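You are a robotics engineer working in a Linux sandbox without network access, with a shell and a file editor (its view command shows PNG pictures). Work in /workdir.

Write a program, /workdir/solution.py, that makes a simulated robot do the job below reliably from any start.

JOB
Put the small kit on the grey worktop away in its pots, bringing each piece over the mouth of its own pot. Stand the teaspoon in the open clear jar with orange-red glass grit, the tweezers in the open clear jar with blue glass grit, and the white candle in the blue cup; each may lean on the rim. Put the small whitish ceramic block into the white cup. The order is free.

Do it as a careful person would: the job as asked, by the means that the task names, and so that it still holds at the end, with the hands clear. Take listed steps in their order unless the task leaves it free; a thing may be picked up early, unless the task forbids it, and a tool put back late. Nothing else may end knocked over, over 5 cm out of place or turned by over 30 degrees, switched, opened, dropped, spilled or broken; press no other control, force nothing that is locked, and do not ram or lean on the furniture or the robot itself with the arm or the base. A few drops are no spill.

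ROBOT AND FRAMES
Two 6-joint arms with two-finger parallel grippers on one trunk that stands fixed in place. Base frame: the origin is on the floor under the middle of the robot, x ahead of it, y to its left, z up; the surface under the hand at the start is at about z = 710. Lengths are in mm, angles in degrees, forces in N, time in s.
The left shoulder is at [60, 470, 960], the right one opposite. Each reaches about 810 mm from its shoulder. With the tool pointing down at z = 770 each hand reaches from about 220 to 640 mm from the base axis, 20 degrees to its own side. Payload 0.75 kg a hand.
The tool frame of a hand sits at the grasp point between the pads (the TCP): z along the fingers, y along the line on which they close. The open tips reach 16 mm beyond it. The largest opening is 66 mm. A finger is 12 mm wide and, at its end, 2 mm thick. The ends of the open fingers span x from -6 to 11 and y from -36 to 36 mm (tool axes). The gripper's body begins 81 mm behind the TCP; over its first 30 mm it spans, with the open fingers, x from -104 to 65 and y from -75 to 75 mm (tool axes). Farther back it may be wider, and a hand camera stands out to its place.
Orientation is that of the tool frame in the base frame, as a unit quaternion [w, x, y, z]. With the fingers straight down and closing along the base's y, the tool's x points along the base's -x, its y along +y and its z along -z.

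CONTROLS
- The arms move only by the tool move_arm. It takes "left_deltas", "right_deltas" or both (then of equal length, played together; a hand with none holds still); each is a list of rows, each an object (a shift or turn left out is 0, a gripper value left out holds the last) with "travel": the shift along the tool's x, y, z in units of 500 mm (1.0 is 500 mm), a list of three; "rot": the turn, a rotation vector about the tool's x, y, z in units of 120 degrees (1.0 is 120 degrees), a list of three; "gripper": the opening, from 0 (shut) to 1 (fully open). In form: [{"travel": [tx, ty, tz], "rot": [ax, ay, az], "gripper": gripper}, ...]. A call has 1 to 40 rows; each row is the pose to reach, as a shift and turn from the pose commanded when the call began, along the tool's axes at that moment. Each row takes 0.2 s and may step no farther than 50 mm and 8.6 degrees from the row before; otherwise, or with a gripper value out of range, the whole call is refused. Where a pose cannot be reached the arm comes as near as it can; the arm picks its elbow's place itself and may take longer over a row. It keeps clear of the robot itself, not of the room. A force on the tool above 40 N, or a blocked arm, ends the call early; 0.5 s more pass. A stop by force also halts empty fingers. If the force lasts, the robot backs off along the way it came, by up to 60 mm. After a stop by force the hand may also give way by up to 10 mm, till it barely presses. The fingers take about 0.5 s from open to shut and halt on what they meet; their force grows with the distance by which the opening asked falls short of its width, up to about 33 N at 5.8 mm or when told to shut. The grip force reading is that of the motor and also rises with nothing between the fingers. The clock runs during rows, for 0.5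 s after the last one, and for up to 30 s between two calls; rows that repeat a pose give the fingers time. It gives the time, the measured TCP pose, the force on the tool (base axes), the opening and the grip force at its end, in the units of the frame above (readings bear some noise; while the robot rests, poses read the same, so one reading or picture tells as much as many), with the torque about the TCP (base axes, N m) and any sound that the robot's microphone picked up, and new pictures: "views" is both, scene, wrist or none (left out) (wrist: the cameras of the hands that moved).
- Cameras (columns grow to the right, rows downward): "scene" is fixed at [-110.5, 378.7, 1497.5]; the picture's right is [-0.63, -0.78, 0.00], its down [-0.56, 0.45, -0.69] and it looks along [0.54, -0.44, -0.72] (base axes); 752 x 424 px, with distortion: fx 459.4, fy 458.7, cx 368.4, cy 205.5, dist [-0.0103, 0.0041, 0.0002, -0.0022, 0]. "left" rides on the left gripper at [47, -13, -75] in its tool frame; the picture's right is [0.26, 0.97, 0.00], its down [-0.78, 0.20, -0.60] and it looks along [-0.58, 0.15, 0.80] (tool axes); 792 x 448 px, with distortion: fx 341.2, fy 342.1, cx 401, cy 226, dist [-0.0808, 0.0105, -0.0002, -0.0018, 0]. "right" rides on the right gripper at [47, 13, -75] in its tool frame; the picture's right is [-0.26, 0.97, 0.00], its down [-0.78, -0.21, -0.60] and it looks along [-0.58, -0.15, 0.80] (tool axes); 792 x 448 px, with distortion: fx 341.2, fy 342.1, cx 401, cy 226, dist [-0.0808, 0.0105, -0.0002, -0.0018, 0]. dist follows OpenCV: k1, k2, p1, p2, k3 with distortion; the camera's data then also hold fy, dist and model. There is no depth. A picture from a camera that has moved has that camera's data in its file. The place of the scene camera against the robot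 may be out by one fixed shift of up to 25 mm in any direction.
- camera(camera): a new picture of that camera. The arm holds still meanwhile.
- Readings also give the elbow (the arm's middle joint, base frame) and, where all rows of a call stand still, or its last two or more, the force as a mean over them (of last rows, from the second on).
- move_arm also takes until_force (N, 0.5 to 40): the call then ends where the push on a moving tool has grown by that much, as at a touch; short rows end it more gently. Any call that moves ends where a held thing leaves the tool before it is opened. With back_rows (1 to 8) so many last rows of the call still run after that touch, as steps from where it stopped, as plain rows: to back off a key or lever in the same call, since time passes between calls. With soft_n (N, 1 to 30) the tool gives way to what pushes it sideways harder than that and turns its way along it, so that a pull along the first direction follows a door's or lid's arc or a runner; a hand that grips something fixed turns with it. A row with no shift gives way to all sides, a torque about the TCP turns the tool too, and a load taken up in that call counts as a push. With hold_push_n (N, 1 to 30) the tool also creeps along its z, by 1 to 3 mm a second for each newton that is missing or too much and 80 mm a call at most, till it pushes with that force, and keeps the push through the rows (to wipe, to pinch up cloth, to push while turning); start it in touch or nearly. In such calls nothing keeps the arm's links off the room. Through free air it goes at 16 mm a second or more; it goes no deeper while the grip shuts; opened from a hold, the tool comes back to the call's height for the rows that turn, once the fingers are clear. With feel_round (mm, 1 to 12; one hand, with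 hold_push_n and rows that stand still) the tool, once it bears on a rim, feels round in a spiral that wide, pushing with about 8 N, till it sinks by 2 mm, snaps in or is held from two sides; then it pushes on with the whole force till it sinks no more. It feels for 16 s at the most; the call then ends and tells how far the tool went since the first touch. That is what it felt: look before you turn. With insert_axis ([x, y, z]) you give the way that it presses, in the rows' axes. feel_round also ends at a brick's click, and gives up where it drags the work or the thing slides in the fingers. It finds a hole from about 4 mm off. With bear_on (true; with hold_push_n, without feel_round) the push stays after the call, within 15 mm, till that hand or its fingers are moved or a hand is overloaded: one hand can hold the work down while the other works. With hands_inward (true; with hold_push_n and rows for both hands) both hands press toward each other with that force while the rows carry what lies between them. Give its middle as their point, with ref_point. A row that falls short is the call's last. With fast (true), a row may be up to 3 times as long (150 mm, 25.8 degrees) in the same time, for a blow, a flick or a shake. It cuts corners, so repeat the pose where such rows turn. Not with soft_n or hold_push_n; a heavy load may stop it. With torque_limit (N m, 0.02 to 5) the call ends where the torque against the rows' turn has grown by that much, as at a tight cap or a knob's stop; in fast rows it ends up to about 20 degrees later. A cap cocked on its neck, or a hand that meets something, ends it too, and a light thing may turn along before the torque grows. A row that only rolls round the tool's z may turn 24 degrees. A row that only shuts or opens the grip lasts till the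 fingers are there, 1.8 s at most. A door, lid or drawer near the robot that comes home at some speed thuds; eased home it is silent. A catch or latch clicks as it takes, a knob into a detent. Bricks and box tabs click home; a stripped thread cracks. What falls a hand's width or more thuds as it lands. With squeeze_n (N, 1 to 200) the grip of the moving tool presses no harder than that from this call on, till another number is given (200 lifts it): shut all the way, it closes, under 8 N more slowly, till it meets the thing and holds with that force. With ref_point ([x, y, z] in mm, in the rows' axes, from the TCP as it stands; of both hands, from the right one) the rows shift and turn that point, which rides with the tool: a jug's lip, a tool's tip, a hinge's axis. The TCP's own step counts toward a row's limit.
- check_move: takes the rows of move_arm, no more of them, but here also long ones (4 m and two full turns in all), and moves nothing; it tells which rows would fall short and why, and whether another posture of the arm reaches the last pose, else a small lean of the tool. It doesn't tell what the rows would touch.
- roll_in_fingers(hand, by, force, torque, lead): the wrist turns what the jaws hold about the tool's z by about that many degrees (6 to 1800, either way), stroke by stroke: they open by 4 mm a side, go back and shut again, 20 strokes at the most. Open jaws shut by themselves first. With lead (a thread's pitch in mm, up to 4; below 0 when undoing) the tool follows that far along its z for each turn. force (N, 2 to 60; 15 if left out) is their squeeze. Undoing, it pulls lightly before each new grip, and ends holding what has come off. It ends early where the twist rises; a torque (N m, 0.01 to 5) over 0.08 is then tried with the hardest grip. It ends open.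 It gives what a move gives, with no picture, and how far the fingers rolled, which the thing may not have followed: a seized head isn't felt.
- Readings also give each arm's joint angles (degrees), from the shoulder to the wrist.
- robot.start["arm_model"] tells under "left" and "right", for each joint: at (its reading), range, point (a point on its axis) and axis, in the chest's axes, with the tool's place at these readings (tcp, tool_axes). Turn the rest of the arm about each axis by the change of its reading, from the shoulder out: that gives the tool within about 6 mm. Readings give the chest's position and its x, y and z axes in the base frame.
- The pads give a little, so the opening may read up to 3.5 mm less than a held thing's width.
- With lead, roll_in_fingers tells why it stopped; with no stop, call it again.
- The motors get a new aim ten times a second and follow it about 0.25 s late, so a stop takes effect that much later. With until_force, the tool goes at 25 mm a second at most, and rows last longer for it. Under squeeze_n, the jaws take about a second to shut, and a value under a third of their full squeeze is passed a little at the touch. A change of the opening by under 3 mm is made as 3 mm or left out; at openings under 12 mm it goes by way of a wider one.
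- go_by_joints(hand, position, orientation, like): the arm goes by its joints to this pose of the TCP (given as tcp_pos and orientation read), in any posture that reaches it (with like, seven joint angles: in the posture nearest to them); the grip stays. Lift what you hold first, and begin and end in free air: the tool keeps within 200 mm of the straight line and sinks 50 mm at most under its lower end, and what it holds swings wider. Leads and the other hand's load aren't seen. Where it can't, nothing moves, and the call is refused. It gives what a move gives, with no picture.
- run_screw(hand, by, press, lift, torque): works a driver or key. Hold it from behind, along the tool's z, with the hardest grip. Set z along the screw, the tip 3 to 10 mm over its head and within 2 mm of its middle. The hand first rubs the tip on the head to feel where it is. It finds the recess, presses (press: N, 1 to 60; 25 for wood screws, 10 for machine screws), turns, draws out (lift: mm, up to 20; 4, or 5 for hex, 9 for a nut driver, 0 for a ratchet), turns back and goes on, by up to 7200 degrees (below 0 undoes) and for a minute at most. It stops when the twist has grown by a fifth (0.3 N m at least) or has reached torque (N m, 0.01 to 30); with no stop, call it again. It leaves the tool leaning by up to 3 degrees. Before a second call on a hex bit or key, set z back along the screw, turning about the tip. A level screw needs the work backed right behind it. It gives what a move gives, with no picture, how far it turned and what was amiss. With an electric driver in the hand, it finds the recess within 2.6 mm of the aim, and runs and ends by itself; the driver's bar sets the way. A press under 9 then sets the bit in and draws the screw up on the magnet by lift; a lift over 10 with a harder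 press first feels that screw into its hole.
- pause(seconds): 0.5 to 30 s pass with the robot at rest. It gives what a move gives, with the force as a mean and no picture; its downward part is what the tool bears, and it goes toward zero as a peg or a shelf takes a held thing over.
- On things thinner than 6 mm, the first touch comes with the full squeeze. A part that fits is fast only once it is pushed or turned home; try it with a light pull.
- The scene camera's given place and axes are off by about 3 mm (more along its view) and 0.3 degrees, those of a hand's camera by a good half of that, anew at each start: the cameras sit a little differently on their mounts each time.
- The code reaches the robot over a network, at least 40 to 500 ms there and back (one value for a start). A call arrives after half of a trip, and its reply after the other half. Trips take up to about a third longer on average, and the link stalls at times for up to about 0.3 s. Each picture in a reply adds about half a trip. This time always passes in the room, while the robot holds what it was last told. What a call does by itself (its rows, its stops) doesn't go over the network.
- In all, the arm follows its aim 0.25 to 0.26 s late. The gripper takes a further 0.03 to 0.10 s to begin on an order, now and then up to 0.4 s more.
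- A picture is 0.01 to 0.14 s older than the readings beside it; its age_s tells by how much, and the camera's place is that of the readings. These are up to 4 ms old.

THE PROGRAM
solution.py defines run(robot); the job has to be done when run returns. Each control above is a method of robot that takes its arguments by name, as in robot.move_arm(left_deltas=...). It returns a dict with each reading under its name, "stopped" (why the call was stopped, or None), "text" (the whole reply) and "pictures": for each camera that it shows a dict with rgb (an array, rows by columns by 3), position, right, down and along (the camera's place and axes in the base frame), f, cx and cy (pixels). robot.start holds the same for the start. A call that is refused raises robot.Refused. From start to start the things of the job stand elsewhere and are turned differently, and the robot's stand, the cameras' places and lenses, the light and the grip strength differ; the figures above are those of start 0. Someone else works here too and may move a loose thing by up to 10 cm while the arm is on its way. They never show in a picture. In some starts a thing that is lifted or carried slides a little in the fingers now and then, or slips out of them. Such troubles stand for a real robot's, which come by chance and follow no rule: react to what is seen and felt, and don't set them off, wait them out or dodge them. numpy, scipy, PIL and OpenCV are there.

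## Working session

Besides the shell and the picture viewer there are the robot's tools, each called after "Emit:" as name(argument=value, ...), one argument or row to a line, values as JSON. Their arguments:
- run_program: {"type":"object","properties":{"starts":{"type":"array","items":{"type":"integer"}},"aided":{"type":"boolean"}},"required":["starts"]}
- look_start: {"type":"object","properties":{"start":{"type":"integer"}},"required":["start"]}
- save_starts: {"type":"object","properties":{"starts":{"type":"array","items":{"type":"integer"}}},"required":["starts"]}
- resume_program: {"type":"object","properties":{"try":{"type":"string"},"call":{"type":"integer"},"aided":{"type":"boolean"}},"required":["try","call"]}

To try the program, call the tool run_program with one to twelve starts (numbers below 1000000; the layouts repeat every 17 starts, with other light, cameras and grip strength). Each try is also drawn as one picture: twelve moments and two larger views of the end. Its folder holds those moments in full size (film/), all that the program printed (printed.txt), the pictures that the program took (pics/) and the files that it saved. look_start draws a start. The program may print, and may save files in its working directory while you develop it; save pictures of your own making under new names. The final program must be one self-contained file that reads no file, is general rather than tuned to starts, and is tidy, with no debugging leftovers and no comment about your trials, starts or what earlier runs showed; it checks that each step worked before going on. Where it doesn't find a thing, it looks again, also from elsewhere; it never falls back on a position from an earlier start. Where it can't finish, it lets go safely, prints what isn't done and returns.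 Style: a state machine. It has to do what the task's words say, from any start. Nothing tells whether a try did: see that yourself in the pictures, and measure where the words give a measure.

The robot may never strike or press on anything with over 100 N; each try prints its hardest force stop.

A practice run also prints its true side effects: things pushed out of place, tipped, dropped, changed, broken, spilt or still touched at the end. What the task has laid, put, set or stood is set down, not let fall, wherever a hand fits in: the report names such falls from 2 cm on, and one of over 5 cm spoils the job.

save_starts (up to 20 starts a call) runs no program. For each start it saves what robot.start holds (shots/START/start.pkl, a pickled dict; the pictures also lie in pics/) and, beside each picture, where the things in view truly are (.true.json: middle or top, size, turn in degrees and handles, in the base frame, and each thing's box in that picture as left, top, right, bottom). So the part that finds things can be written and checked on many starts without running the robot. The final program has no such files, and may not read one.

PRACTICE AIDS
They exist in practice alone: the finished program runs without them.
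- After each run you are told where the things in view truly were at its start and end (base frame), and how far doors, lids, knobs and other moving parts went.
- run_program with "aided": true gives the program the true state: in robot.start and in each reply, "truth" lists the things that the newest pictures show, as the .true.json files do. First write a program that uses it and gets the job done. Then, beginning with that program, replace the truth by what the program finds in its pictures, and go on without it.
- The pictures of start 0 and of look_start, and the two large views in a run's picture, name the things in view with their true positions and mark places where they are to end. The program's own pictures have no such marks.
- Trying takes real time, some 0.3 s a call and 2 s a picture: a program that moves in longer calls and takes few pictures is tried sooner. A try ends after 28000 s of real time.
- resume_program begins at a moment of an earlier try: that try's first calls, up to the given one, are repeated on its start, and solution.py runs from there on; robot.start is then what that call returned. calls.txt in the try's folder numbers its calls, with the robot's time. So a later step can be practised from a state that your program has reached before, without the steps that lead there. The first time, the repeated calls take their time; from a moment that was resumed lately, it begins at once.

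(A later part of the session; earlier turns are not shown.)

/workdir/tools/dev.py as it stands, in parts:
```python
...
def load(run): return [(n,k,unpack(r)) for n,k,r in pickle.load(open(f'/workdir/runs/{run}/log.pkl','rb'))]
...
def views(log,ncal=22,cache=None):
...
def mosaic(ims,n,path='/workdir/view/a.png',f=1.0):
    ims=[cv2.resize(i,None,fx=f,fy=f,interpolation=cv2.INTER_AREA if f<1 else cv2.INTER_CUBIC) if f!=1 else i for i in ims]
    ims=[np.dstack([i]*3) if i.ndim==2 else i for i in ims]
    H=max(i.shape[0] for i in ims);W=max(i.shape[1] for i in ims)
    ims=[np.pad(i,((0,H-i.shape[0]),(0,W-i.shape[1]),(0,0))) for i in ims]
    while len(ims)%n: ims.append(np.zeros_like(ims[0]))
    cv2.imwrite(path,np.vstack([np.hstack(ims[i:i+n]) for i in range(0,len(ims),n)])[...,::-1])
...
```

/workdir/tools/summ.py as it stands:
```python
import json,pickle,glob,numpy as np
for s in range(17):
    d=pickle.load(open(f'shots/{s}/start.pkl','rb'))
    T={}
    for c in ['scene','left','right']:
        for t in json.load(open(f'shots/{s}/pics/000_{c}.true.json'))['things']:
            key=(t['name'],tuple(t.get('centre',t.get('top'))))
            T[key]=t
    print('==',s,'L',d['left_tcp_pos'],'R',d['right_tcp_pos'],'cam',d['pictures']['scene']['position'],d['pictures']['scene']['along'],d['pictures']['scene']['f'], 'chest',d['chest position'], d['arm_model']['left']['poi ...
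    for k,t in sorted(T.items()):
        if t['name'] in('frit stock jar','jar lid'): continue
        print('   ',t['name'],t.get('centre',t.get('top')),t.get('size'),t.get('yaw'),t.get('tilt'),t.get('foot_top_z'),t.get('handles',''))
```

```bash
cd /workdir && cat src/p30_view.py src/x_common.py src/dev_log.py tools/dev.py
```

```text
# ------------------------------------------------------------------ pictures

def finger_parts(opening):
    """Corners of the convex parts of both fingers, in the tool frame."""
    blade = [(-5, -1, 19), (8, -1, 19), (-5, 2, 19), (8, 2, 19),
             (21, 0, -38), (21, 20, -38), (-22, 0, -47), (-22, 20, -47)]
    knuckle = [(x, y, z) for x, z in ((28, -44), (29, -52), (22, -66), (-24, -47), (-24, -66))
               for y in (0, 25)]
    return [(np.array(part) + [0, opening / 2, 0]) * [1, side, 1]
            for part in (blade, knuckle) for side in (1, -1)]


class View:
    """A picture from a hand's camera, with the camera's calibrated pose."""

    def __init__(self, arm, picture):
        self.arm, self.reading, self.opening = arm, arm.reading, arm.opening
        self.rgb = np.ascontiguousarray(picture["rgb"])
        self.focal = np.array([picture["f"], picture.get("fy", picture["f"])])
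        self.centre = np.array([picture["cx"], picture["cy"]])
        self.dist = np.array(picture.get("dist", np.zeros(5)), float)
        pos, rot = arm.pose_at(arm.reading)
        axes = np.array([picture["right"], picture["down"], picture["along"]]).T
        self.tool_pos = (np.array(picture["position"]) - pos) @ rot
        self.tool_rot = rot.T @ Rotation.from_matrix(axes).as_matrix()
        self.pos, self.rot = self.pose_for(arm.zero, arm.mount)
        self.free = np.ones(self.rgb.shape[:2], np.uint8)
        for part in finger_parts(arm.opening):
            self.blot(self.pixels((part - self.tool_pos) @ self.tool_rot), 7)

    def pose_for(self, zero, mount):
        """The camera's pose, given the joints' zero errors and the error of its mount."""
        pos, rot = self.arm.pose_at(self.reading + zero)
        return pos + rot @ (self.tool_pos + mount[3:]), rot @ turn_matrix(mount[:3]) @ self.tool_rot

    def pixels(self, local):
        """Where points given in the camera's frame fall in the picture."""
        xy = local[..., :2] / np.maximum(local[..., 2:], 1e-3)
        xy = xy / np.maximum(norm(xy) / 3, 1)[..., None]
        x, y = xy[..., 0], xy[..., 1]
        k1, k2, p1, p2, k3 = self.dist
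        r2 = x * x + y * y
        gain = 1 + r2 * (k1 + r2 * (k2 + r2 * k3))
        bent = np.stack([x * gain + 2 * p1 * x * y + p2 * (r2 + 2 * x * x),
                         y * gain + p1 * (r2 + 2 * y * y) + 2 * p2 * x * y], -1)
        return bent * self.focal + self.centre

    def project(self, points):
        return self.pixels((points - self.pos) @ self.rot)

    def normalised(self, pixels):
        """Undistorted image coordinates of pixels, as points one unit before the camera."""
        flat = ((np.asarray(pixels, float) - self.centre) / self.focal).reshape(-1, 1, 2)
        xy = cv2.undistortPoints(flat, np.eye(3), self.dist).reshape(-1, 2)
        return np.c_[xy, np.ones(len(xy))]

    def blot(self, pixels, margin):
        """Leave the hull of these pixels out of what is looked at."""
        hull = cv2.convexHull(np.round(pixels).astype(np.int32))
        cv2.fillConvexPoly(self.free, hull, 0)
        cv2.polylines(self.free, [hull], True, 0, 2 * margin)


# ------------------------------------------------------------------ self-calibration

def feature_tracks(views):
    """Features that show in three or more views, as lists of (view index, image coordinates)."""
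    sift, matcher = cv2.SIFT_create(1500, contrastThreshold=0.02), cv2.BFMatcher()
    spots, descriptors = [], []
    for view in views:
        keys, found = sift.detectAndCompute(cv2.cvtColor(view.rgb, cv2.COLOR_RGB2GRAY), view.free)
        spots.append(view.normalised([np.subtract(k.pt, 0.25) for k in keys]) if keys else [])
        descriptors.append(found)
    parent = {}

    def root(node):
        while parent.setdefault(node, node) != node:
            node = parent[node]
        return node

    for i, j in itertools.combinations(range(len(views)), 2):
        if min(len(spots[i]), len(spots[j])) < 12:
            continue
        pairs = np.array([(a.queryIdx, a.trainIdx)
                          for a, b in matcher.knnMatch(descriptors[i], descriptors[j], k=2)
                          if a.distance < 0.72 * b.distance], int).reshape(-1, 2)
        rays_i = unit(spots[i][pairs[:, 0]] @ views[i].rot.T)
        rays_j = unit(spots[j][pairs[:, 1]] @ views[j].rot.T)
        depths = np.arange(120.0, 900.0, 20.0)[:, None, None]
        miss = norm(unit(views[i].pos + depths * rays_i - views[j].pos) - rays_j)
        pairs = pairs[miss.min(0) < 0.2]
        if len(pairs) < 10:
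            continue
        _, agree = cv2.findEssentialMat(spots[i][pairs[:, 0], :2], spots[j][pairs[:, 1], :2], np.eye(3),
                                        cv2.RANSAC, 0.999, 1.0 / views[i].focal[0])
        if agree is not None and agree.sum() >= 10:
            for a, b in pairs[agree.ravel() > 0]:
                parent[root((i, a))] = root((j, b))
    groups = {}
    for node in list(parent):
        groups.setdefault(root(node), []).append(node)
    return [[(i, spots[i][k]) for i, k in group] for group in groups.values()
            if len({i for i, _ in group}) == len(group) >= 3]


def calibrate(arms, views):
    """Bundle adjustment for the joints' zero errors and the cameras' mounts.

    Sets them in the arms, corrects the views' poses and returns the well-seen feature points.
    """
    tracks = feature_tracks(views)
    if len(tracks) < 40:
        raise Trouble("too few features to calibrate the arms")
    seen_in = np.array([i for track in tracks for i, _ in track])
    point_of = np.array([k for k, track in enumerate(tracks) for _ in track])
    spots = np.array([spot for track in tracks for _, spot in track])
    count = len(views)
    spread = np.concatenate([np.tile([1.0, 1.0, 1.0, 2.5, 2.5, 2.5] + [0.2] * 3 + [1.7] * 3, len(arms)),
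                             np.tile([0.1] * 3 + [0.5] * 3, count)])
    own = [np.r_[12 * arms.index(view.arm) + np.arange(12), 12 * len(arms) + 6 * i + np.arange(6)]
           for i, view in enumerate(views)]

    def poses(values):
        both = [view.pose_for(v[:6], v[6:12] + v[12:]) for view, v in zip(views, values)]
        return np.array([b[0] for b in both]), np.array([b[1] for b in both])

    def errors(pose, points):
        local = np.einsum("ni,nij->nj", points[point_of] - pose[0][seen_in], pose[1][seen_in])
        return (local[:, :2] / np.maximum(local[:, 2:], 20) - spots[:, :2]) * views[0].focal[0]

    def summed(index, terms, size):
        total = np.zeros((size,) + terms.shape[1:])
        np.add.at(total, index, terms)
        return total

    params = np.zeros(len(spread))
    pos, rot = poses(params[own])
    rays = unit(np.einsum("nij,nj->ni", rot[seen_in], spots))
    points = summed(point_of, pos[seen_in] + 400 * rays, len(tracks)) / np.bincount(point_of)[:, None]
    for step in range(30):
        pose = poses(params[own])
        error = errors(pose, points)
        weight = 1 / (1 + norm(error) ** 2 / max(0.7, 40 * 0.75 ** step) ** 2) / 0.5 ** 2
        by_own = np.stack([errors(poses(params[own] + d), points) - error for d in 1e-3 * np.eye(18)], 2) * 1e3
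        by_point = np.stack([errors(pose, points + d) - error for d in 1e-2 * np.eye(3)], 2) * 1e2
        by_param = np.zeros((len(error), 2, len(params)))
        np.put_along_axis(by_param, np.array(own)[seen_in][:, None, :].repeat(2, 1), by_own, 2)
        weighted = by_param * weight[:, None, None]
        point_t = np.swapaxes(by_point, 1, 2) * weight[:, None, None]
        point_inverse = np.linalg.inv(summed(point_of, point_t @ by_point, len(tracks)) + 1e-4 * np.eye(3))
        point_pull = summed(point_of, point_t @ error[:, :, None], len(tracks))
        link = summed(point_of, point_t @ by_param, len(tracks))
        flat_link = link.reshape(-1, len(params)).T
        normal = (weighted.reshape(-1, len(params)).T @ by_param.reshape(-1, len(params))
                  - flat_link @ (point_inverse @ link).reshape(-1, len(params)) + np.diag(spread ** -2))
        pull = (weighted.reshape(-1, len(params)).T @ error.ravel() + params / spread ** 2
                - flat_link @ (point_inverse @ point_pull).ravel())
        change = -np.linalg.solve(normal, pull)
        params += change
        points -= np.clip(point_inverse @ (point_pull + link @ change[:, None]), -60, 60)[:, :, 0]

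    pose = poses(params[own])
    good = norm(errors(pose, points)) < 1.5
    for k, arm in enumerate(arms):
        if sum(good[seen_in == i].sum() >= 10 for i, view in enumerate(views) if view.arm is arm) < 5:
            raise Trouble(f"too few good views to calibrate the {arm.name} arm")
    for k, arm in enumerate(arms):
        arm.zero, arm.mount = params[12 * k:12 * k + 6], params[12 * k + 6:12 * k + 12]
        arm.update_pose()
    for view, pos, rot in zip(views, *pose):
        view.pos, view.rot = pos, rot
    return points[np.bincount(point_of, good) >= 3]


TABLE_VIEWS = [(300, 340, 1100, -15, -17, 0), (340, 340, 1100, -15, -2, 0), (370, 340, 1100, -15, 12, 0),
               (370, 120, 1080, -15, 6, 0), (330, 120, 1080, -15, -7, 0), (290, 130, 1060, -15, -16, 0)]
SHELF_VIEWS = [(300, 20, 960, -20, 35, 0), (330, 150, 900, -35, 45, -80), (340, 100, 930, -30, 70, 160),
               (350, 300, 930, -10, 75, 150), (350, 330, 920, -20, 35, 20), (330, 230, 1020, -30, 30, -20), (340, 200, 880, -30, 15, -60)]
def target(a, x, y, z, yaw, tilt, roll):
    R = euler("ZY", yaw * a.side, -tilt) @ TOOL_DOWN @ euler("Z", roll * a.side)
    o = np.array([a.solve(np.array([x, y * a.side, z], float), R, b) for b in (1, -1)])
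    return o[np.argmin(np.nan_to_num(abs(o[:, 3])) + 1000 * (a.leeway(o) < 3))]
def do_survey(robot):
    arms = [Arm(robot, h) for h in ("left", "right")]
    views = [View(a, robot.start["pictures"][a.name]) for a in arms]
    arms[1].swing(target(arms[1], *TABLE_VIEWS[0]))
    for a in arms:
        for k, s in enumerate(TABLE_VIEWS + SHELF_VIEWS):
            q = target(a, *s); a.swing(q)
            if k == 0: a.grip(0)
            views.append(a.look())
        a.swing(target(a, *TABLE_VIEWS[0]))
    pts = calibrate(arms, views)
    note("cal", len(pts), [a.zero.round(2) for a in arms], [a.mount.round(2) for a in arms])
    return arms, views, pts
def sight_pose(a, v, eye, tgt, spin=0):
    s = unit(np.array([0, -0.43, 1.0])); F = v.tool_rot @ np.array([[1, 0, 0], np.cross(s, [1, 0, 0]), s]).T
    d = np.array(tgt, float) - eye
    W = euler("ZYZ", bearing(d), np.degrees(np.arccos(unit(d)[2])), 90 + spin)
    R = W @ F.T
    return np.array(eye) - R @ v.tool_pos, R
def best_q(a, p, R):
    o = np.array([a.solve(np.array(p, float), R, b) for b in (1, -1)])
    q = o[np.argmin(np.nan_to_num(abs(o[:, 3])) + 1000 * (a.leeway(o) < 3))]
    return q if a.leeway(q) > 2 else None
CAL0 = [([0.29, 0.53, -0.85, -2.41, 1.85, -2.35], [-0.06, -0.19, 0., 1.33, 0.73, -2.23]), ([0.67, -0.33, 0.8, -0.74, -2.83, 1.69], [-0.09, -0.08, 0., -0.61, 0.62, -0.89])]
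def quick(robot, cal=CAL0):
    arms = [Arm(robot, h) for h in ("left", "right")]
    for a, (z, m) in zip(arms, cal):
        a.zero, a.mount = np.array(z), np.array(m); a.update_pose()
    views = [View(a, robot.start["pictures"][a.name]) for a in arms]
    for a in arms[::-1]: a.swing(target(a, *TABLE_VIEWS[0]))
    return arms, views


# ------------------------------------------------------------------ development logger
import pickle as _pickle, traceback as _tb, time as _time
DEVLOG = []
NOTES = []
def note(*a):
    NOTES.append(f"[{len(DEVLOG)-1}] " + " ".join(np.array2string(x, precision=1, suppress_small=True) if isinstance(x, np.ndarray) else (f"{x:.2f}" if isinstance(x, float) else str(x)) for x in a))
def _pack(r):
    r = dict(r)
    r.pop("text", None) if not r.get("stopped") else None
    r["pictures"] = {c: dict(p, rgb=cv2.imencode(".png", p["rgb"])[1]) for c, p in r.get("pictures", {}).items()}
    return r
class _Spy:
    def __init__(self, robot):
        self._r = robot; self.start = robot.start; self.Refused = robot.Refused; self.last = robot.start
        DEVLOG.append(("start", {}, _pack(robot.start)))
    def __getattr__(self, name):
        def call(**k):
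            try:
                r = getattr(self._r, name)(**k)
            except self._r.Refused as e:
                note("REFUSED", name, str(e)[:200]); raise
            DEVLOG.append((name, k, _pack(r))); self.last = r
            if r.get("stopped"): note("STOPPED", name, r["stopped"])
            return r
        return call
_run = run
EXTRA = {}
def run(robot):
    try:
        _run(_Spy(robot))
    except Exception:
        note(_tb.format_exc()); print("EXC", _tb.format_exc()[-200:])
    finally:
        _pickle.dump(DEVLOG, open("log.pkl", "wb"))
        _pickle.dump(EXTRA, open("extra.pkl", "wb"))
        open("notes.txt", "w").write("\n".join(NOTES) + "\n")
import sys,glob,pickle,json,types,numpy as np,cv2
np.set_printoptions(suppress=True,linewidth=200,precision=1)
S=types.ModuleType('S'); sys.modules['S']=S
S.note=lambda *a:None; S.EXTRA={}
exec(compile(''.join(open(p).read() for p in sorted(glob.glob('/workdir/src/p*.py'))),'sol','exec'),S.__dict__)
def unpack(r):
    r=dict(r); r['pictures']={c:dict(p,rgb=cv2.imdecode(p['rgb'],1)) for c,p in r.get('pictures',{}).items()}; return r
def load(run): return [(n,k,unpack(r)) for n,k,r in pickle.load(open(f'/workdir/runs/{run}/log.pkl','rb'))]
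class Rob: pass
def views(log,ncal=22,cache=None):
    rob=Rob(); rob.start=log[0][2]; arms=[S.Arm(rob,h) for h in('left','right')]
    def gen():
        for i,(n,k,r) in enumerate(log):
            for a in arms:
                if a.name+'_joint angles' in r: a.read(r)
            for a in arms:
                if a.name in r['pictures']:
                    v=S.View(a,r['pictures'][a.name]); v.i=i; v.truth=r.get('truth'); v.reply=r; yield v
    return arms,gen()
def survey(run,ncal=22):
    log=load(run); arms,g=views(log); V=[v for _,v in zip(range(ncal),g)]
    pts=S.calibrate(arms,V); return log,arms,V,pts,g
def truth_of(s):
    T={}
    for c in ['scene','left','right']:
        for t in json.load(open(f'/workdir/shots/{s%17}/pics/000_{c}.true.json'))['things']: T[(t['name'],tuple(t.get('centre',t.get('top'))))]=t
    return name_truth(T.values())
def name_truth(L):
    o={}
    for t in L:
        n=t['name']; c=np.array(t.get('centre',t.get('top')))
        k={'teaspoon':'teaspoon','tweezers':'tweezers','spare candle':'candle','tall kiln post':'block','jar use orange':'orange jar','jar use blue':'blue jar','cup':'blue cup'}.get(n)
        if k: o[k]=dict(t,c=c)
    for t in L:
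        if t['name']=='mixing cup':
            c=np.array(t['centre'])
            if 'blue cup' in o: o['blue cup' if np.linalg.norm(o['blue cup']['c'][:2]-c[:2])<20 else 'white cup']=dict(t,c=c)
            else: o['blue cup' if c[1]>100 else 'white cup']=dict(t,c=c)
    return o
def mosaic(ims,n,path='/workdir/view/a.png',f=1.0):
    ims=[cv2.resize(i,None,fx=f,fy=f,interpolation=cv2.INTER_AREA if f<1 else cv2.INTER_CUBIC) if f!=1 else i for i in ims]
    ims=[np.dstack([i]*3) if i.ndim==2 else i for i in ims]
    H=max(i.shape[0] for i in ims);W=max(i.shape[1] for i in ims)
    ims=[np.pad(i,((0,H-i.shape[0]),(0,W-i.shape[1]),(0,0))) for i in ims]
    while len(ims)%n: ims.append(np.zeros_like(ims[0]))
    cv2.imwrite(path,np.vstack([np.hstack(ims[i:i+n]) for i in range(0,len(ims),n)])[...,::-1])
def poly(im,v,P,col=(0,255,0),closed=True): cv2.polylines(im,[(v.project(np.array(P,float))*16).round().astype(np.int32)],closed,col,1,cv2.LINE_AA,4)
def overlay(v,T):
    im=v.rgb.copy(); im[v.free==0]=im[v.free==0]//2+np.array([40,0,0],np.uint8)
    for k,t in T.items():
        b=np.r_[t['c'][:2],710.]
        if ((b-v.pos)@v.rot)[2]<60: continue
        if 'cup' in k: poly(im,v,S.ring(b+[0,0,56],37))
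        elif 'jar' in k: poly(im,v,S.ring(b+[0,0,114],29)); poly(im,v,S.ring(b,33))
        elif k=='block': poly(im,v,b+[0,0,50]+S.heading(t['yaw']+45+np.arange(4)*90.)*18.4)
        else:
            d=S.heading(t['yaw']+(90 if k=='candle' else 0))*max(t['size'])/2; poly(im,v,[t['c']-d,t['c']+d],closed=False)
    return im
```

```bash
cd /workdir && python3 tools/summ.py | head -150; cat runs/006_start0/notes.txt | head -30; ls runs/006_start0 runs/006_start0/pics | head -60
```

```text
== 0 L [386.9, 267.7, 1040.3] R [344.7, -79.1, 1004.6] cam [-110.5  378.7 1497.5] [ 0.5388 -0.4373 -0.72  ] 459.4 chest [0.1, -0.1, 960.0] [60.0, 470.0, 0.0] [60.0, -470.0, 0.0]
    cup [514.0, 292.0, 714.0] [39.0, 39.0] 98.0 None None 
    frit jar [486.0, -21.0, 767.0] [67.0, 67.0, 114.0] -41.0 0 [710.0, 824.0] 
    jar use blue [535.0, 119.0, 714.0] [40.0, 40.0] 84.0 None None 
    jar use orange [486.0, -21.0, 714.0] [40.0, 40.0] -41.0 None None 
    mixing cup [533.0, -159.0, 738.0] [76.0, 74.0, 56.0] 73.0 0 [710.0, 766.0] 
    spare candle [353.0, 330.0, 719.0] [18.0, 18.0, 134.0] -90.0 90 [709.0, 729.0] 
    tall kiln post [416.0, -239.0, 735.0] [26.0, 26.0, 50.0] -169.0 0 [710.0, 760.0] 
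    teaspoon [320.0, -46.0, 717.0] [140.0, 29.0, 14.0] -102.0 0 [710.0, 724.0] [[324.0, -27.0, 717.0]]
    tweezers [394.0, 130.0, 711.0] [159.0, 18.0, 2.0] -108.0 0 [710.0, 712.0] 
== 1 L [409.1, 224.6, 974.1] R [331.0, -125.3, 985.6] cam [-572.5  971.1 1920.8] [ 0.5516 -0.5697 -0.6093] 573.8 chest [0.0, 0.0, 959.9] [60.0, 470.0, 0.0] [60.0, -470.0, 0.0]
    cup [512.0, 207.0, 714.0] [39.0, 39.0] 129.0 None None 
    frit jar [462.0, 92.0, 767.0] [67.0, 67.0, 114.0] 93.0 0 [710.0, 824.0] 
    frit jar [478.0, -43.0, 767.0] [67.0, 67.0, 114.0] 106.0 0 [710.0, 824.0] 
    jar use blue [462.0, 92.0, 714.0] [40.0, 40.0] 93.0 None None 
    jar use orange [478.0, -43.0, 714.0] [40.0, 40.0] 106.0 None None 
    mixing cup [490.0, -208.0, 738.0] [76.0, 74.0, 56.0] 45.0 0 [710.0, 766.0] 
    mixing cup [512.0, 207.0, 738.0] [76.0, 74.0, 56.0] 129.0 0 [710.0, 766.0] 
    spare candle [353.0, 280.0, 719.0] [18.0, 18.0, 134.0] -90.0 90 [709.0, 729.0] 
    tall kiln post [515.0, -339.0, 735.0] [26.0, 26.0, 50.0] -6.0 0 [710.0, 760.0] 
    teaspoon [352.0, -229.0, 717.0] [140.0, 29.0, 14.0] -101.0 0 [710.0, 724.0] [[356.0, -210.0, 717.0]]
    tweezers [477.0, 353.0, 711.0] [159.0, 18.0, 2.0] 81.0 0 [710.0, 712.0] 
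    tweezers arm [479.0, 365.0, 715.0] None None None None 
== 2 L [326.0, 138.7, 1019.1] R [326.3, -137.0, 1030.0] cam [ 572.9 -494.5 1564. ] [-0.263   0.4553 -0.8506] 429.0 chest [0.1, 0.0, 960.1] [60.0, 470.0, 0.0] [60.0, -470.0, 0.0]
    cup [489.0, 192.0, 714.0] [39.0, 39.0] 88.0 None None 
    frit jar [498.0, 83.0, 767.0] [67.0, 67.0, 114.0] 166.0 0 [710.0, 824.0] 
    frit jar [524.0, -43.0, 767.0] [67.0, 67.0, 114.0] 26.0 0 [710.0, 824.0] 
    jar use blue [498.0, 83.0, 714.0] [40.0, 40.0] 166.0 None None 
    jar use orange [524.0, -43.0, 714.0] [40.0, 40.0] 26.0 None None 
    mixing cup [489.0, 192.0, 738.0] [76.0, 74.0, 56.0] 88.0 0 [710.0, 766.0] 
    mixing cup [533.0, -292.0, 738.0] [76.0, 74.0, 56.0] 11.0 0 [710.0, 766.0] 
    spare candle [353.0, 280.0, 719.0] [18.0, 18.0, 134.0] -90.0 90 [709.0, 729.0] 
    tall kiln post [344.0, -278.0, 735.0] [26.0, 26.0, 50.0] 170.0 0 [710.0, 760.0] 
    teaspoon [356.0, -175.0, 717.0] [140.0, 29.0, 14.0] -152.0 0 [710.0, 724.0] [[373.0, -166.0, 717.0]]
    tweezers [435.0, 112.0, 711.0] [159.0, 18.0, 2.0] 86.0 0 [710.0, 712.0] 
    tweezers arm [436.0, 125.0, 715.0] None None None None 
== 3 L [397.0, 320.9, 989.4] R [352.4, -27.0, 976.9] cam [-108.9  345.4 1583.3] [ 0.5235 -0.2923 -0.8003] 573.8 chest [-0.1, 0.0, 960.1] [60.0, 470.0, 0.0] [60.0, -470.0, 0.0]
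    cup [518.0, 388.0, 714.0] [39.0, 39.0] -25.0 None None 
    frit jar [513.0, 214.0, 767.0] [67.0, 67.0, 114.0] 46.0 0 [710.0, 824.0] 
    frit jar [540.0, 41.0, 767.0] [67.0, 67.0, 114.0] 122.0 0 [710.0, 824.0] 
    jar use blue [513.0, 214.0, 714.0] [40.0, 40.0] 46.0 None None 
    jar use orange [540.0, 41.0, 714.0] [40.0, 40.0] 122.0 None None 
    mixing cup [502.0, -130.0, 738.0] [76.0, 74.0, 56.0] 144.0 0 [710.0, 766.0] 
    mixing cup [518.0, 388.0, 738.0] [76.0, 74.0, 56.0] -25.0 0 [710.0, 766.0] 
    spare candle [353.0, 380.0, 719.0] [18.0, 18.0, 134.0] -90.0 90 [709.0, 729.0] 
    tall kiln post [471.0, -221.0, 735.0] [26.0, 26.0, 50.0] 23.0 0 [710.0, 760.0] 
    teaspoon [328.0, 30.0, 717.0] [140.0, 29.0, 14.0] -161.0 0 [710.0, 724.0] [[346.0, 37.0, 717.0]]
    tweezers [382.0, 141.0, 711.0] [159.0, 18.0, 2.0] -33.0 0 [710.0, 712.0] 
    tweezers arm [392.0, 135.0, 715.0] None None None None 
== 4 L [356.5, 283.3, 1019.8] R [287.4, -32.1, 949.9] cam [-168.4  431.7 1454.6] [ 0.5496 -0.4954 -0.6727] 447.9 chest [0.0, 0.1, 960.0] [60.0, 470.0, 0.0] [60.0, -470.0, 0.0]
    cup [442.0, 296.0, 714.0] [39.0, 39.0] -2.0 None None 
    frit jar [422.0, 110.0, 767.0] [67.0, 67.0, 114.0] 125.0 0 [710.0, 824.0] 
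    frit jar [450.0, -16.0, 767.0] [67.0, 67.0, 114.0] -101.0 0 [710.0, 824.0] 
    jar use blue [422.0, 110.0, 714.0] [40.0, 40.0] 125.0 None None 
    jar use orange [450.0, -16.0, 714.0] [40.0, 40.0] -101.0 None None 
    mixing cup [442.0, 296.0, 738.0] [76.0, 74.0, 56.0] -2.0 0 [710.0, 766.0] 
    mixing cup [447.0, -270.0, 738.0] [76.0, 74.0, 56.0] 7.0 0 [710.0, 766.0] 
    spare candle [303.0, 330.0, 719.0] [18.0, 18.0, 134.0] -90.0 90 [709.0, 729.0] 
    tall kiln post [299.0, -102.0, 735.0] [26.0, 26.0, 50.0] 63.0 0 [710.0, 760.0] 
    teaspoon [324.0, 70.0, 717.0] [140.0, 29.0, 14.0] 97.0 0 [710.0, 724.0] [[326.0, 51.0, 717.0]]
    tweezers [281.0, 240.0, 711.0] [159.0, 18.0, 2.0] 178.0 0 [710.0, 712.0] 
== 5 L [327.9, 134.3, 1040.1] R [308.0, -175.4, 1077.1] cam [ 484.5  484.6 1509.4] [-0.2062 -0.6001 -0.7729] 425.6 chest [0.1, 0.0, 960.1] [60.0, 470.0, 0.0] [60.0, -470.0, 0.0]
    cup [457.0, 164.0, 714.0] [39.0, 39.0] 155.0 None None 
    frit jar [483.0, 55.0, 767.0] [67.0, 67.0, 114.0] -110.0 0 [710.0, 824.0] 
    jar use blue [483.0, 55.0, 714.0] [40.0, 40.0] -110.0 None None 
    jar use orange [486.0, -57.0, 714.0] [40.0, 40.0] -42.0 None None 
    mixing cup [432.0, -305.0, 738.0] [76.0, 74.0, 56.0] -7.0 0 [710.0, 766.0] 
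    mixing cup [457.0, 164.0, 738.0] [76.0, 74.0, 56.0] 155.0 0 [710.0, 766.0] 
    spare candle [303.0, 280.0, 719.0] [18.0, 18.0, 134.0] -90.0 90 [709.0, 729.0] 
    tall kiln post [337.0, -379.0, 735.0] [26.0, 26.0, 50.0] -45.0 0 [710.0, 760.0] 
    teaspoon [391.0, -104.0, 717.0] [140.0, 29.0, 14.0] 82.0 0 [710.0, 724.0] [[389.0, -123.0, 717.0]]
    tweezers [319.0, 44.0, 711.0] [159.0, 18.0, 2.0] -177.0 0 [710.0, 712.0] 
    tweezers arm [306.0, 44.0, 715.0] None None None None 
== 6 L [372.0, 261.3, 984.5] R [337.8, -105.8, 1029.7] cam [ 340.1 -629.8 1430.2] [-0.0725  0.7132 -0.6972] 427.0 chest [-0.0, 0.0, 959.9] [60.0, 470.0, 0.0] [60.0, -470.0, 0.0]
    cup [445.0, 333.0, 714.0] [39.0, 39.0] 24.0 None None 
    frit jar [442.0, 115.0, 767.0] [67.0, 67.0, 114.0] -170.0 0 [710.0, 824.0] 
    jar use blue [442.0, 115.0, 714.0] [40.0, 40.0] -170.0 None None 
    jar use orange [456.0, 11.0, 714.0] [40.0, 40.0] -70.0 None None 
    mixing cup [445.0, 333.0, 738.0] [76.0, 74.0, 56.0] 24.0 0 [710.0, 766.0] 
    mixing cup [454.0, -110.0, 738.0] [76.0, 74.0, 56.0] 111.0 0 [710.0, 766.0] 
    spare candle [303.0, 330.0, 719.0] [18.0, 18.0, 134.0] -90.0 90 [709.0, 729.0] 
    tall kiln post [434.0, -307.0, 735.0] [26.0, 26.0, 50.0] -126.0 0 [710.0, 760.0] 
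    teaspoon [318.0, -85.0, 717.0] [140.0, 29.0, 14.0] 14.0 0 [710.0, 724.0] [[299.0, -90.0, 717.0]]
    tweezers [306.0, 232.0, 711.0] [159.0, 18.0, 2.0] 65.0 0 [710.0, 712.0] 
    tweezers arm [311.0, 243.0, 715.0] None None None None 
== 7 L [317.1, 158.9, 1055.5] R [321.7, -148.6, 1018.7] cam [ -73.5 -325.2 1586. ] [ 0.4299  0.3511 -0.8318] 573.8 chest [-0.0, 0.1, 959.9] [60.0, 470.0, 0.0] [60.0, -470.0, 0.0]
    cup [426.0, 326.0, 714.0] [39.0, 39.0] -91.0 None None 
    jar use blue [378.0, 58.0, 714.0] [40.0, 40.0] -149.0 None None 
    jar use orange [435.0, -63.0, 714.0] [40.0, 40.0] 149.0 None None 
    mixing cup [429.0, -246.0, 738.0] [76.0, 74.0, 56.0] -92.0 0 [710.0, 766.0] 
    powder stock jar [598.0, -197.0, 960.0] [77.0, 77.0, 114.0] -96.0 0 [903.0, 1017.0] 
    spare candle [253.0, 280.0, 719.0] [18.0, 18.0, 134.0] -90.0 90 [709.0, 729.0] 
    tall kiln post [294.0, -252.0, 735.0] [26.0, 26.0, 50.0] 23.0 0 [710.0, 760.0] 
    teaspoon [300.0, -121.0, 717.0] [140.0, 29.0, 14.0] 177.0 0 [710.0, 724.0] [[319.0, -122.0, 717.0]]
    tweezers [307.0, 220.0, 711.0] [159.0, 18.0, 2.0] 170.0 0 [710.0, 712.0] 
== 8 L [378.4, 238.5, 994.5] R [278.7, -80.8, 1040.6] cam [ -46.5  350.3 1522.5] [ 0.4565 -0.3933 -0.7981] 442.2 chest [0.0, -0.0, 960.1] [60.0, 470.0, 0.0] [60.0, -470.0, 0.0]
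    cup [478.0, 280.0, 714.0] [39.0, 39.0] -26.0 None None 
    frit jar [425.0, 134.0, 767.0] [67.0, 67.0, 114.0] 155.0 0 [710.0, 824.0] 
    jar use blue [425.0, 134.0, 714.0] [40.0, 40.0] 155.0 None None 
    jar use orange [463.0, 19.0, 714.0] [40.0, 40.0] -83.0 None None 
    mixing cup [478.0, -108.0, 738.0] [76.0, 74.0, 56.0] 161.0 0 [710.0, 766.0] 
    mixing cup [478.0, 280.0, 738.0] [76.0, 74.0, 56.0] -26.0 0 [710.0, 766.0] 
    spare candle [303.0, 330.0, 719.0] [18.0, 18.0, 134.0] -90.0 90 [709.0, 729.0] 
    tall kiln post [328.0, -201.0, 735.0] [26.0, 26.0, 50.0] -130.0 0 [710.0, 760.0] 
    teaspoon [340.0, 6.0, 717.0] [140.0, 29.0, 14.0] -121.0 0 [710.0, 724.0] [[350.0, 23.0, 717.0]]
    tweezers [339.0, 226.0, 711.0] [159.0, 18.0, 2.0] -107.0 0 [710.0, 712.0] 
    tweezers arm [336.0, 214.0, 715.0] None None None None 
== 9 L [430.8, 244.8, 1002.7] R [332.3, -121.7, 997.1] cam [-211.5  448.  1509.3] [ 0.5376 -0.4426 -0.7178] 573.8 chest [0.1, -0.1, 960.1] [60.0, 470.0, 0.0] [60.0, -470.0, 0.0]
    cup [448.0, 351.0, 714.0] [39.0, 39.0] -63.0 None None 
    jar use blue [412.0, 121.0, 714.0] [40.0, 40.0] -2.0 None None 
    jar use orange [448.0, -32.0, 714.0] [40.0, 40.0] -114.0 None None 
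    mixing cup [384.0, -189.0, 738.0] [76.0, 74.0, 56.0] -49.0 0 [710.0, 766.0] 
    spare candle [303.0, 330.0, 719.0] [18.0, 18.0, 134.0] -90.0 90 [709.0, 729.0] 
    tall kiln post [358.0, -333.0, 735.0] [26.0, 26.0, 50.0] -25.0 0 [710.0, 760.0] 
    teaspoon [262.0, -55.0, 717.0] [140.0, 29.0, 14.0] -98.0 0 [710.0, 724.0] [[265.0, -36.0, 717.0]]
    tweezers [298.0, 212.0, 711.0] [159.0, 18.0, 2.0] 120.0 0 [710.0, 712.0] 
== 10 L [357.6, 218.1, 1062.5] R [351.0, -46.3, 979.5] cam [ 335.4  761.4 1324. ] [-0.0497 -0.8075 -0.5877] 468.7 chest [0.1, 0.0, 960.0] [60.0, 470.0, 0.0] [60.0, -470.0, 0.0]
    cup [462.0, 325.0, 714.0] [39.0, 39.0] -95.0 None None 
    frit jar [445.0, 93.0, 767.0] [67.0, 67.0, 114.0] -127.0 0 [710.0, 824.0] 
    frit jar [457.0, -34.0, 767.0] [67.0, 67.0, 114.0] -164.0 0 [710.0, 824.0] 
    jar use blue [445.0, 93.0, 714.0] [40.0, 40.0] -127.0 None None 
    jar use orange [457.0, -34.0, 714.0] [40.0, 40.0] -164.0 None None 
    mixing cup [352.0, -156.0, 738.0] [76.0, 74.0, 56.0] -135.0 0 [710.0, 766.0] 
    spare candle [303.0, 330.0, 719.0] [18.0, 18.0, 134.0] -90.0 90 [709.0, 729.0] 
    tall kiln post [482.0, -223.0, 735.0] [26.0, 26.0, 50.0] -39.0 0 [710.0, 760.0] 
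    teaspoon [275.0, 42.0, 717.0] [140.0, 29.0, 14.0] -77.0 0 [710.0, 724.0] [[271.0, 61.0, 717.0]]
    tweezers [344.0, 175.0, 711.0] [159.0, 18.0, 2.0] -102.0 0 [710.0, 712.0] 
== 11 L [480.1, 318.8, 973.4] R [287.4, -40.0, 1072.6] cam [ 407.  -676.1 1352.5] [-0.0925  0.7953 -0.5992] 511.6 chest [-0.0, -0.0, 959.8] [60.0, 470.0, 0.0] [60.0, -470.0, 0.0]
    cup [503.0, 273.0, 714.0] [39.0, 39.0] 154.0 None None 
    jar use blue [514.0, 91.0, 714.0] [40.0, 40.0] -134.0 None None 
    jar use orange [485.0, -13.0, 714.0] [40.0, 40.0] 69.0 None None 
    mixing cup [495.0, -144.0, 738.0] [76.0, 74.0, 56.0] 53.0 0 [710.0, 766.0] 
    mixing cup [503.0, 273.0, 738.0] [76.0, 74.0, 56.0] 154.0 0 [710.0, 766.0] 
    spare candle [353.0, 330.0, 719.0] [18.0, 18.0, 134.0] -90.0 90 [709.0, 729.0] 
    tall kiln post [369.0, -250.0, 735.0] [26.0, 26.0, 50.0] -140.0 0 [710.0, 760.0] 
    teaspoon [347.0, 41.0, 717.0] [140.0, 29.0, 14.0] 79.0 0 [710.0, 724.0] [[343.0, 22.0, 717.0]]
    tweezers [527.0, 352.0, 711.0] [159.0, 18.0, 2.0] 3.0 0 [710.0, 712.0] 
== 12 L [266.9, 113.7, 1067.8] R [270.0, -107.6, 1061.2] cam [ 537.2 -490.8 1566.2] [-0.2317  0.4877 -0.8417] 401.2 chest [0.1, 0.1, 959.9] [60.0, 470.0, 0.0] [60.0, -470.0, 0.0]
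    frit jar [428.0, -15.0, 767.0] [67.0, 67.0, 114.0] 18.0 0 [710.0, 824.0] 
    frit jar [524.0, -77.0, 767.0] [67.0, 67.0, 114.0] -16.0 0 [710.0, 824.0] 
    jar use blue [428.0, -15.0, 714.0] [40.0, 40.0] 18.0 None None 
    jar use orange [524.0, -77.0, 714.0] [40.0, 40.0] -16.0 None None 
    mixing cup [527.0, -287.0, 738.0] [76.0, 74.0, 56.0] -101.0 0 [710.0, 766.0] 
    powder stock jar [700.0, -74.0, 1137.0] [77.0, 77.0, 114.0] -102.0 0 [1080.0, 1194.0] 
    spare candle [353.0, 280.0, 719.0] [18.0, 18.0, 134.0] -90.0 90 [709.0, 729.0] 
    tall kiln post [499.0, -201.0, 735.0] [26.0, 26.0, 50.0] -83.0 0 [710.0, 760.0] 
    teaspoon [371.0, -252.0, 717.0] [140.0, 29.0, 14.0] -65.0 0 [710.0, 724.0] [[363.0, -235.0, 717.0]]
    tweezers [306.0, 82.0, 711.0] [159.0, 18.0, 2.0] -105.0 0 [710.0, 712.0] 
    tweezers arm [303.0, 70.0, 715.0] None None None None 
== 13 L [382.7, 259.8, 1012.5] R [331.5, -124.7, 1033.0] cam [ 530.4 -744.2 1830.8] [-0.1632  0.5715 -0.8042] 573.8 chest [-0.2, 0.0, 960.1] [60.0, 470.0, 0.0] [60.0, -470.0, 0.0]
[5] ok [370, 170, 1000.0] 0 [  33.    10.2  110.7   86.4   51.5 -128.3]
[6] shape 0
[8] shape 90
[10] shape -90
[14] plate 0 726 right hand would fall short: row 2 (row 2: the arm would meet the robot's body; short by 143.0 mm and 0.0 degrees; no clear posture reaches the last p
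[15] plate 0 760 right hand would fall short: row 2 (row 2: the arm would meet the robot's body; short by 138.0 mm and 0.0 degrees; no clear posture reaches the last p
[16] plate 0 800 right hand would fall short: row 2 (row 2: the arm would meet the robot's body; short by 98.0 mm and 0.0 degrees; no clear posture reaches the last po
[17] plate 0 840 right hand would fall short: row 2 (row 2: the arm would meet the robot's body; short by 90.0 mm and 0.0 degrees; no clear posture reaches the last po
[19] plate 90 726 right hand would fall short: row 2 (row 2: the arm would meet the robot's body; short by 152.0 mm and 0.0 degrees; no clear posture reaches the last p
[20] plate 90 760 right hand would fall short: row 2 (row 2: the arm would meet the robot's body; short by 150.0 mm and 0.0 degrees; no clear posture reaches the last p
[21] plate 90 800 right hand would fall short: row 2 (row 2: the arm would meet the robot's body; short by 112.0 mm and 0.0 degrees; no clear posture reaches the last p
[22] plate 90 840 right hand would fall short: row 2 (row 2: the arm would meet the robot's body; short by 95.0 mm and 0.0 degrees; no clear posture reaches the last po
[24] plate 180 726 right hand would fall short: row 2 (row 2: the arm would meet the robot's body; short by 182.0 mm and 0.0 degrees; no clear posture reaches the last p
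[25] plate 180 760 right hand would fall short: row 2 (row 2: the arm would meet the robot's body; short by 105.0 mm and 0.0 degrees; no clear posture reaches the last p
[26] plate 180 800 right hand would fall short: row 2 (row 2: the arm would meet the robot's body; short by 99.0 mm and 0.0 degrees; no clear posture reaches the last po
[27] plate 180 840 right hand would fall short: row 2 (row 2: the arm would meet the robot's body; short by 85.0 mm and 0.0 degrees; no clear posture reaches the last po
[28] tweezers [394. 130. 881.] [429.2 131.5 799.2] [41.  47.  67.7  4.  74.6 21.6]
[32] tweezers [344. 130. 931.] [391.5 129.9 855.7] [45.6 31.2 84.6  0.4 64.7 30.4]
[36] tweezers [260. 160. 830.] [340.9 141.8 797.4] [ 61.1  24.4 121.6 -73.1  27.2  98.8]
[41] teaspoon [320. -46. 887.] [354.8 -40.9 805.2] [52.1 46.9 66.6  9.5 71.2 60.6]
[45] teaspoon [270. -46. 937.] [318.4 -45.2 861.7] [58.5 34.6 77.3  0.5 68.3 43.5]
[49] teaspoon [ 450. -130.  930.] [387.2 -90.4 879.8] [  40.8   38.4   69.9   22.1   79.4 -126.8]
runs/006_start0:
calls.txt
extra.pkl
film
film.png
log.pkl
notes.txt
pics
printed.txt
solution.py

runs/006_start0/pics:
000_left.json
000_left.png
000_right.json
000_right.png
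000_scene.json
000_scene.png
008_left.json
008_left.png
011_left.json
011_left.png
013_left.json
013_left.png
037_left.json
037_left.png
042_left.json
042_left.png
047_left.json
047_left.png
053_right.json
053_right.png
058_right.json
058_right.png
063_right.json
063_right.pngException ignored on flushing sys.stdout:
BrokenPipeError: [Errno 32] Broken pipe
```

View /workdir/start0/pics/000_scene.png

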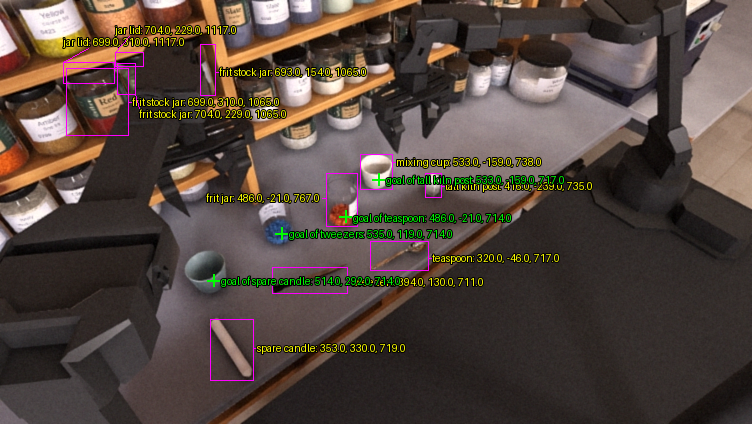

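```bash
cd /workdir && python3 tools/summ.py 2>/dev/null | sed -n 135,200p; cat > /tmp/a.py <<'E'
import sys; sys.path.insert(0,'/workdir/tools')
from dev import *
log=load('005_start0'); arms,g=views(log); V=list(g)
print(len(V))
mosaic([v.rgb for v in V[2:8]]+[v.rgb for v in V[15:21]],3,f=0.66)
E
python3 /tmp/a.py
```

```text
    tall kiln post [369.0, -250.0, 735.0] [26.0, 26.0, 50.0] -140.0 0 [710.0, 760.0] 
    teaspoon [347.0, 41.0, 717.0] [140.0, 29.0, 14.0] 79.0 0 [710.0, 724.0] [[343.0, 22.0, 717.0]]
    tweezers [527.0, 352.0, 711.0] [159.0, 18.0, 2.0] 3.0 0 [710.0, 712.0] 
== 12 L [266.9, 113.7, 1067.8] R [270.0, -107.6, 1061.2] cam [ 537.2 -490.8 1566.2] [-0.2317  0.4877 -0.8417] 401.2 chest [0.1, 0.1, 959.9] [60.0, 470.0, 0.0] [60.0, -470.0, 0.0]
    frit jar [428.0, -15.0, 767.0] [67.0, 67.0, 114.0] 18.0 0 [710.0, 824.0] 
    frit jar [524.0, -77.0, 767.0] [67.0, 67.0, 114.0] -16.0 0 [710.0, 824.0] 
    jar use blue [428.0, -15.0, 714.0] [40.0, 40.0] 18.0 None None 
    jar use orange [524.0, -77.0, 714.0] [40.0, 40.0] -16.0 None None 
    mixing cup [527.0, -287.0, 738.0] [76.0, 74.0, 56.0] -101.0 0 [710.0, 766.0] 
    powder stock jar [700.0, -74.0, 1137.0] [77.0, 77.0, 114.0] -102.0 0 [1080.0, 1194.0] 
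    spare candle [353.0, 280.0, 719.0] [18.0, 18.0, 134.0] -90.0 90 [709.0, 729.0] 
    tall kiln post [499.0, -201.0, 735.0] [26.0, 26.0, 50.0] -83.0 0 [710.0, 760.0] 
    teaspoon [371.0, -252.0, 717.0] [140.0, 29.0, 14.0] -65.0 0 [710.0, 724.0] [[363.0, -235.0, 717.0]]
    tweezers [306.0, 82.0, 711.0] [159.0, 18.0, 2.0] -105.0 0 [710.0, 712.0] 
    tweezers arm [303.0, 70.0, 715.0] None None None None 
== 13 L [382.7, 259.8, 1012.5] R [331.5, -124.7, 1033.0] cam [ 530.4 -744.2 1830.8] [-0.1632  0.5715 -0.8042] 573.8 chest [-0.2, 0.0, 960.1] [60.0, 470.0, 0.0] [60.0, -470.0, 0.0]
    cup [522.0, 320.0, 714.0] [39.0, 39.0] 166.0 None None 
    frit jar [498.0, 106.0, 767.0] [67.0, 67.0, 114.0] -163.0 0 [710.0, 824.0] 
    jar use orange [518.0, 7.0, 714.0] [40.0, 40.0] 77.0 None None 
    mixing cup [402.0, -48.0, 738.0] [76.0, 74.0, 56.0] 23.0 0 [710.0, 766.0] 
    mixing cup [522.0, 320.0, 738.0] [76.0, 74.0, 56.0] 166.0 0 [710.0, 766.0] 
    spare candle [353.0, 330.0, 719.0] [18.0, 18.0, 134.0] -90.0 90 [709.0, 729.0] 
    tall kiln post [451.0, -331.0, 735.0] [26.0, 26.0, 50.0] -54.0 0 [710.0, 760.0] 
    teaspoon [386.0, -189.0, 717.0] [140.0, 29.0, 14.0] 141.0 0 [710.0, 724.0] [[401.0, -201.0, 717.0]]
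    tweezers [376.0, 145.0, 711.0] [159.0, 18.0, 2.0] 157.0 0 [710.0, 712.0] 
    tweezers arm [365.0, 150.0, 715.0] None None None None 
== 14 L [357.8, 216.5, 1023.9] R [328.0, -134.4, 1004.8] cam [ 579.  -431.9 1549.7] [-0.2834  0.4645 -0.839 ] 447.1 chest [-0.1, 0.0, 959.9] [60.0, 470.0, 0.0] [60.0, -470.0, 0.0]
    cup [483.0, 269.0, 714.0] [39.0, 39.0] -177.0 None None 
    frit jar [426.0, 109.0, 767.0] [67.0, 67.0, 114.0] 36.0 0 [710.0, 824.0] 
    frit jar [490.0, -80.0, 767.0] [67.0, 67.0, 114.0] -149.0 0 [710.0, 824.0] 
    jar use blue [426.0, 109.0, 714.0] [40.0, 40.0] 36.0 None None 
    jar use orange [490.0, -80.0, 714.0] [40.0, 40.0] -149.0 None None 
    mixing cup [458.0, -235.0, 738.0] [76.0, 74.0, 56.0] -153.0 0 [710.0, 766.0] 
    spare candle [303.0, 330.0, 719.0] [18.0, 18.0, 134.0] -90.0 90 [709.0, 729.0] 
    tall kiln post [343.0, -298.0, 735.0] [26.0, 26.0, 50.0] -123.0 0 [710.0, 760.0] 
    teaspoon [363.0, -119.0, 717.0] [140.0, 29.0, 14.0] 104.0 0 [710.0, 724.0] [[368.0, -138.0, 717.0]]
    tweezers [520.0, 191.0, 711.0] [159.0, 18.0, 2.0] -5.0 0 [710.0, 712.0] 
== 15 L [406.4, 274.7, 1037.1] R [342.5, -89.1, 1030.6] cam [-125.8  381.1 1475.4] [ 0.5388 -0.4338 -0.7222] 443.7 chest [-0.0, -0.0, 959.9] [60.0, 470.0, 0.0] [60.0, -470.0, 0.0]
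    cup [488.0, 204.0, 714.0] [39.0, 39.0] -162.0 None None 
    jar use blue [362.0, 194.0, 714.0] [40.0, 40.0] 32.0 None None 
    jar use orange [472.0, -85.0, 714.0] [40.0, 40.0] -148.0 None None 
    mixing cup [438.0, -223.0, 738.0] [76.0, 74.0, 56.0] 11.0 0 [710.0, 766.0] 
    spare candle [303.0, 330.0, 719.0] [18.0, 18.0, 134.0] -90.0 90 [709.0, 729.0] 
    tall kiln post [277.0, -322.0, 735.0] [26.0, 26.0, 50.0] 6.0 0 [710.0, 760.0] 
    teaspoon [367.0, 13.0, 717.0] [140.0, 29.0, 14.0] -116.0 0 [710.0, 724.0] [[375.0, 30.0, 717.0]]
    tweezers [290.0, 285.0, 711.0] [159.0, 18.0, 2.0] -173.0 0 [710.0, 712.0] 
== 16 L [355.1, 343.5, 1056.2] R [288.9, -27.8, 1075.9] cam [ 496.8  739.6 1351.6] [-0.2161 -0.747  -0.6287] 418.6 chest [0.0, 0.1, 960.0] [60.0, 470.0, 0.0] [60.0, -470.0, 0.0]
    cup [487.0, 366.0, 714.0] [39.0, 39.0] 110.0 None None 
    jar use blue [453.0, 222.0, 714.0] [40.0, 40.0] -49.0 None None 
    jar use orange [449.0, 59.0, 714.0] [40.0, 40.0] 60.0 None None 
    mixing cup [418.0, -139.0, 738.0] [76.0, 74.0, 56.0] -159.0 0 [710.0, 766.0] 
    spare candle [303.0, 380.0, 719.0] [18.0, 18.0, 134.0] -90.0 90 [709.0, 729.0] 
    tall kiln post [392.0, -41.0, 735.0] [26.0, 26.0, 50.0] 155.0 0 [710.0, 760.0] 
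    teaspoon [350.0, 127.0, 717.0] [140.0, 29.0, 14.0] -73.0 0 [710.0, 724.0] [[344.0, 145.0, 717.0]]
    tweezers [315.0, 286.0, 711.0] [159.0, 18.0, 2.0] 166.0 0 [710.0, 712.0] 
28
```

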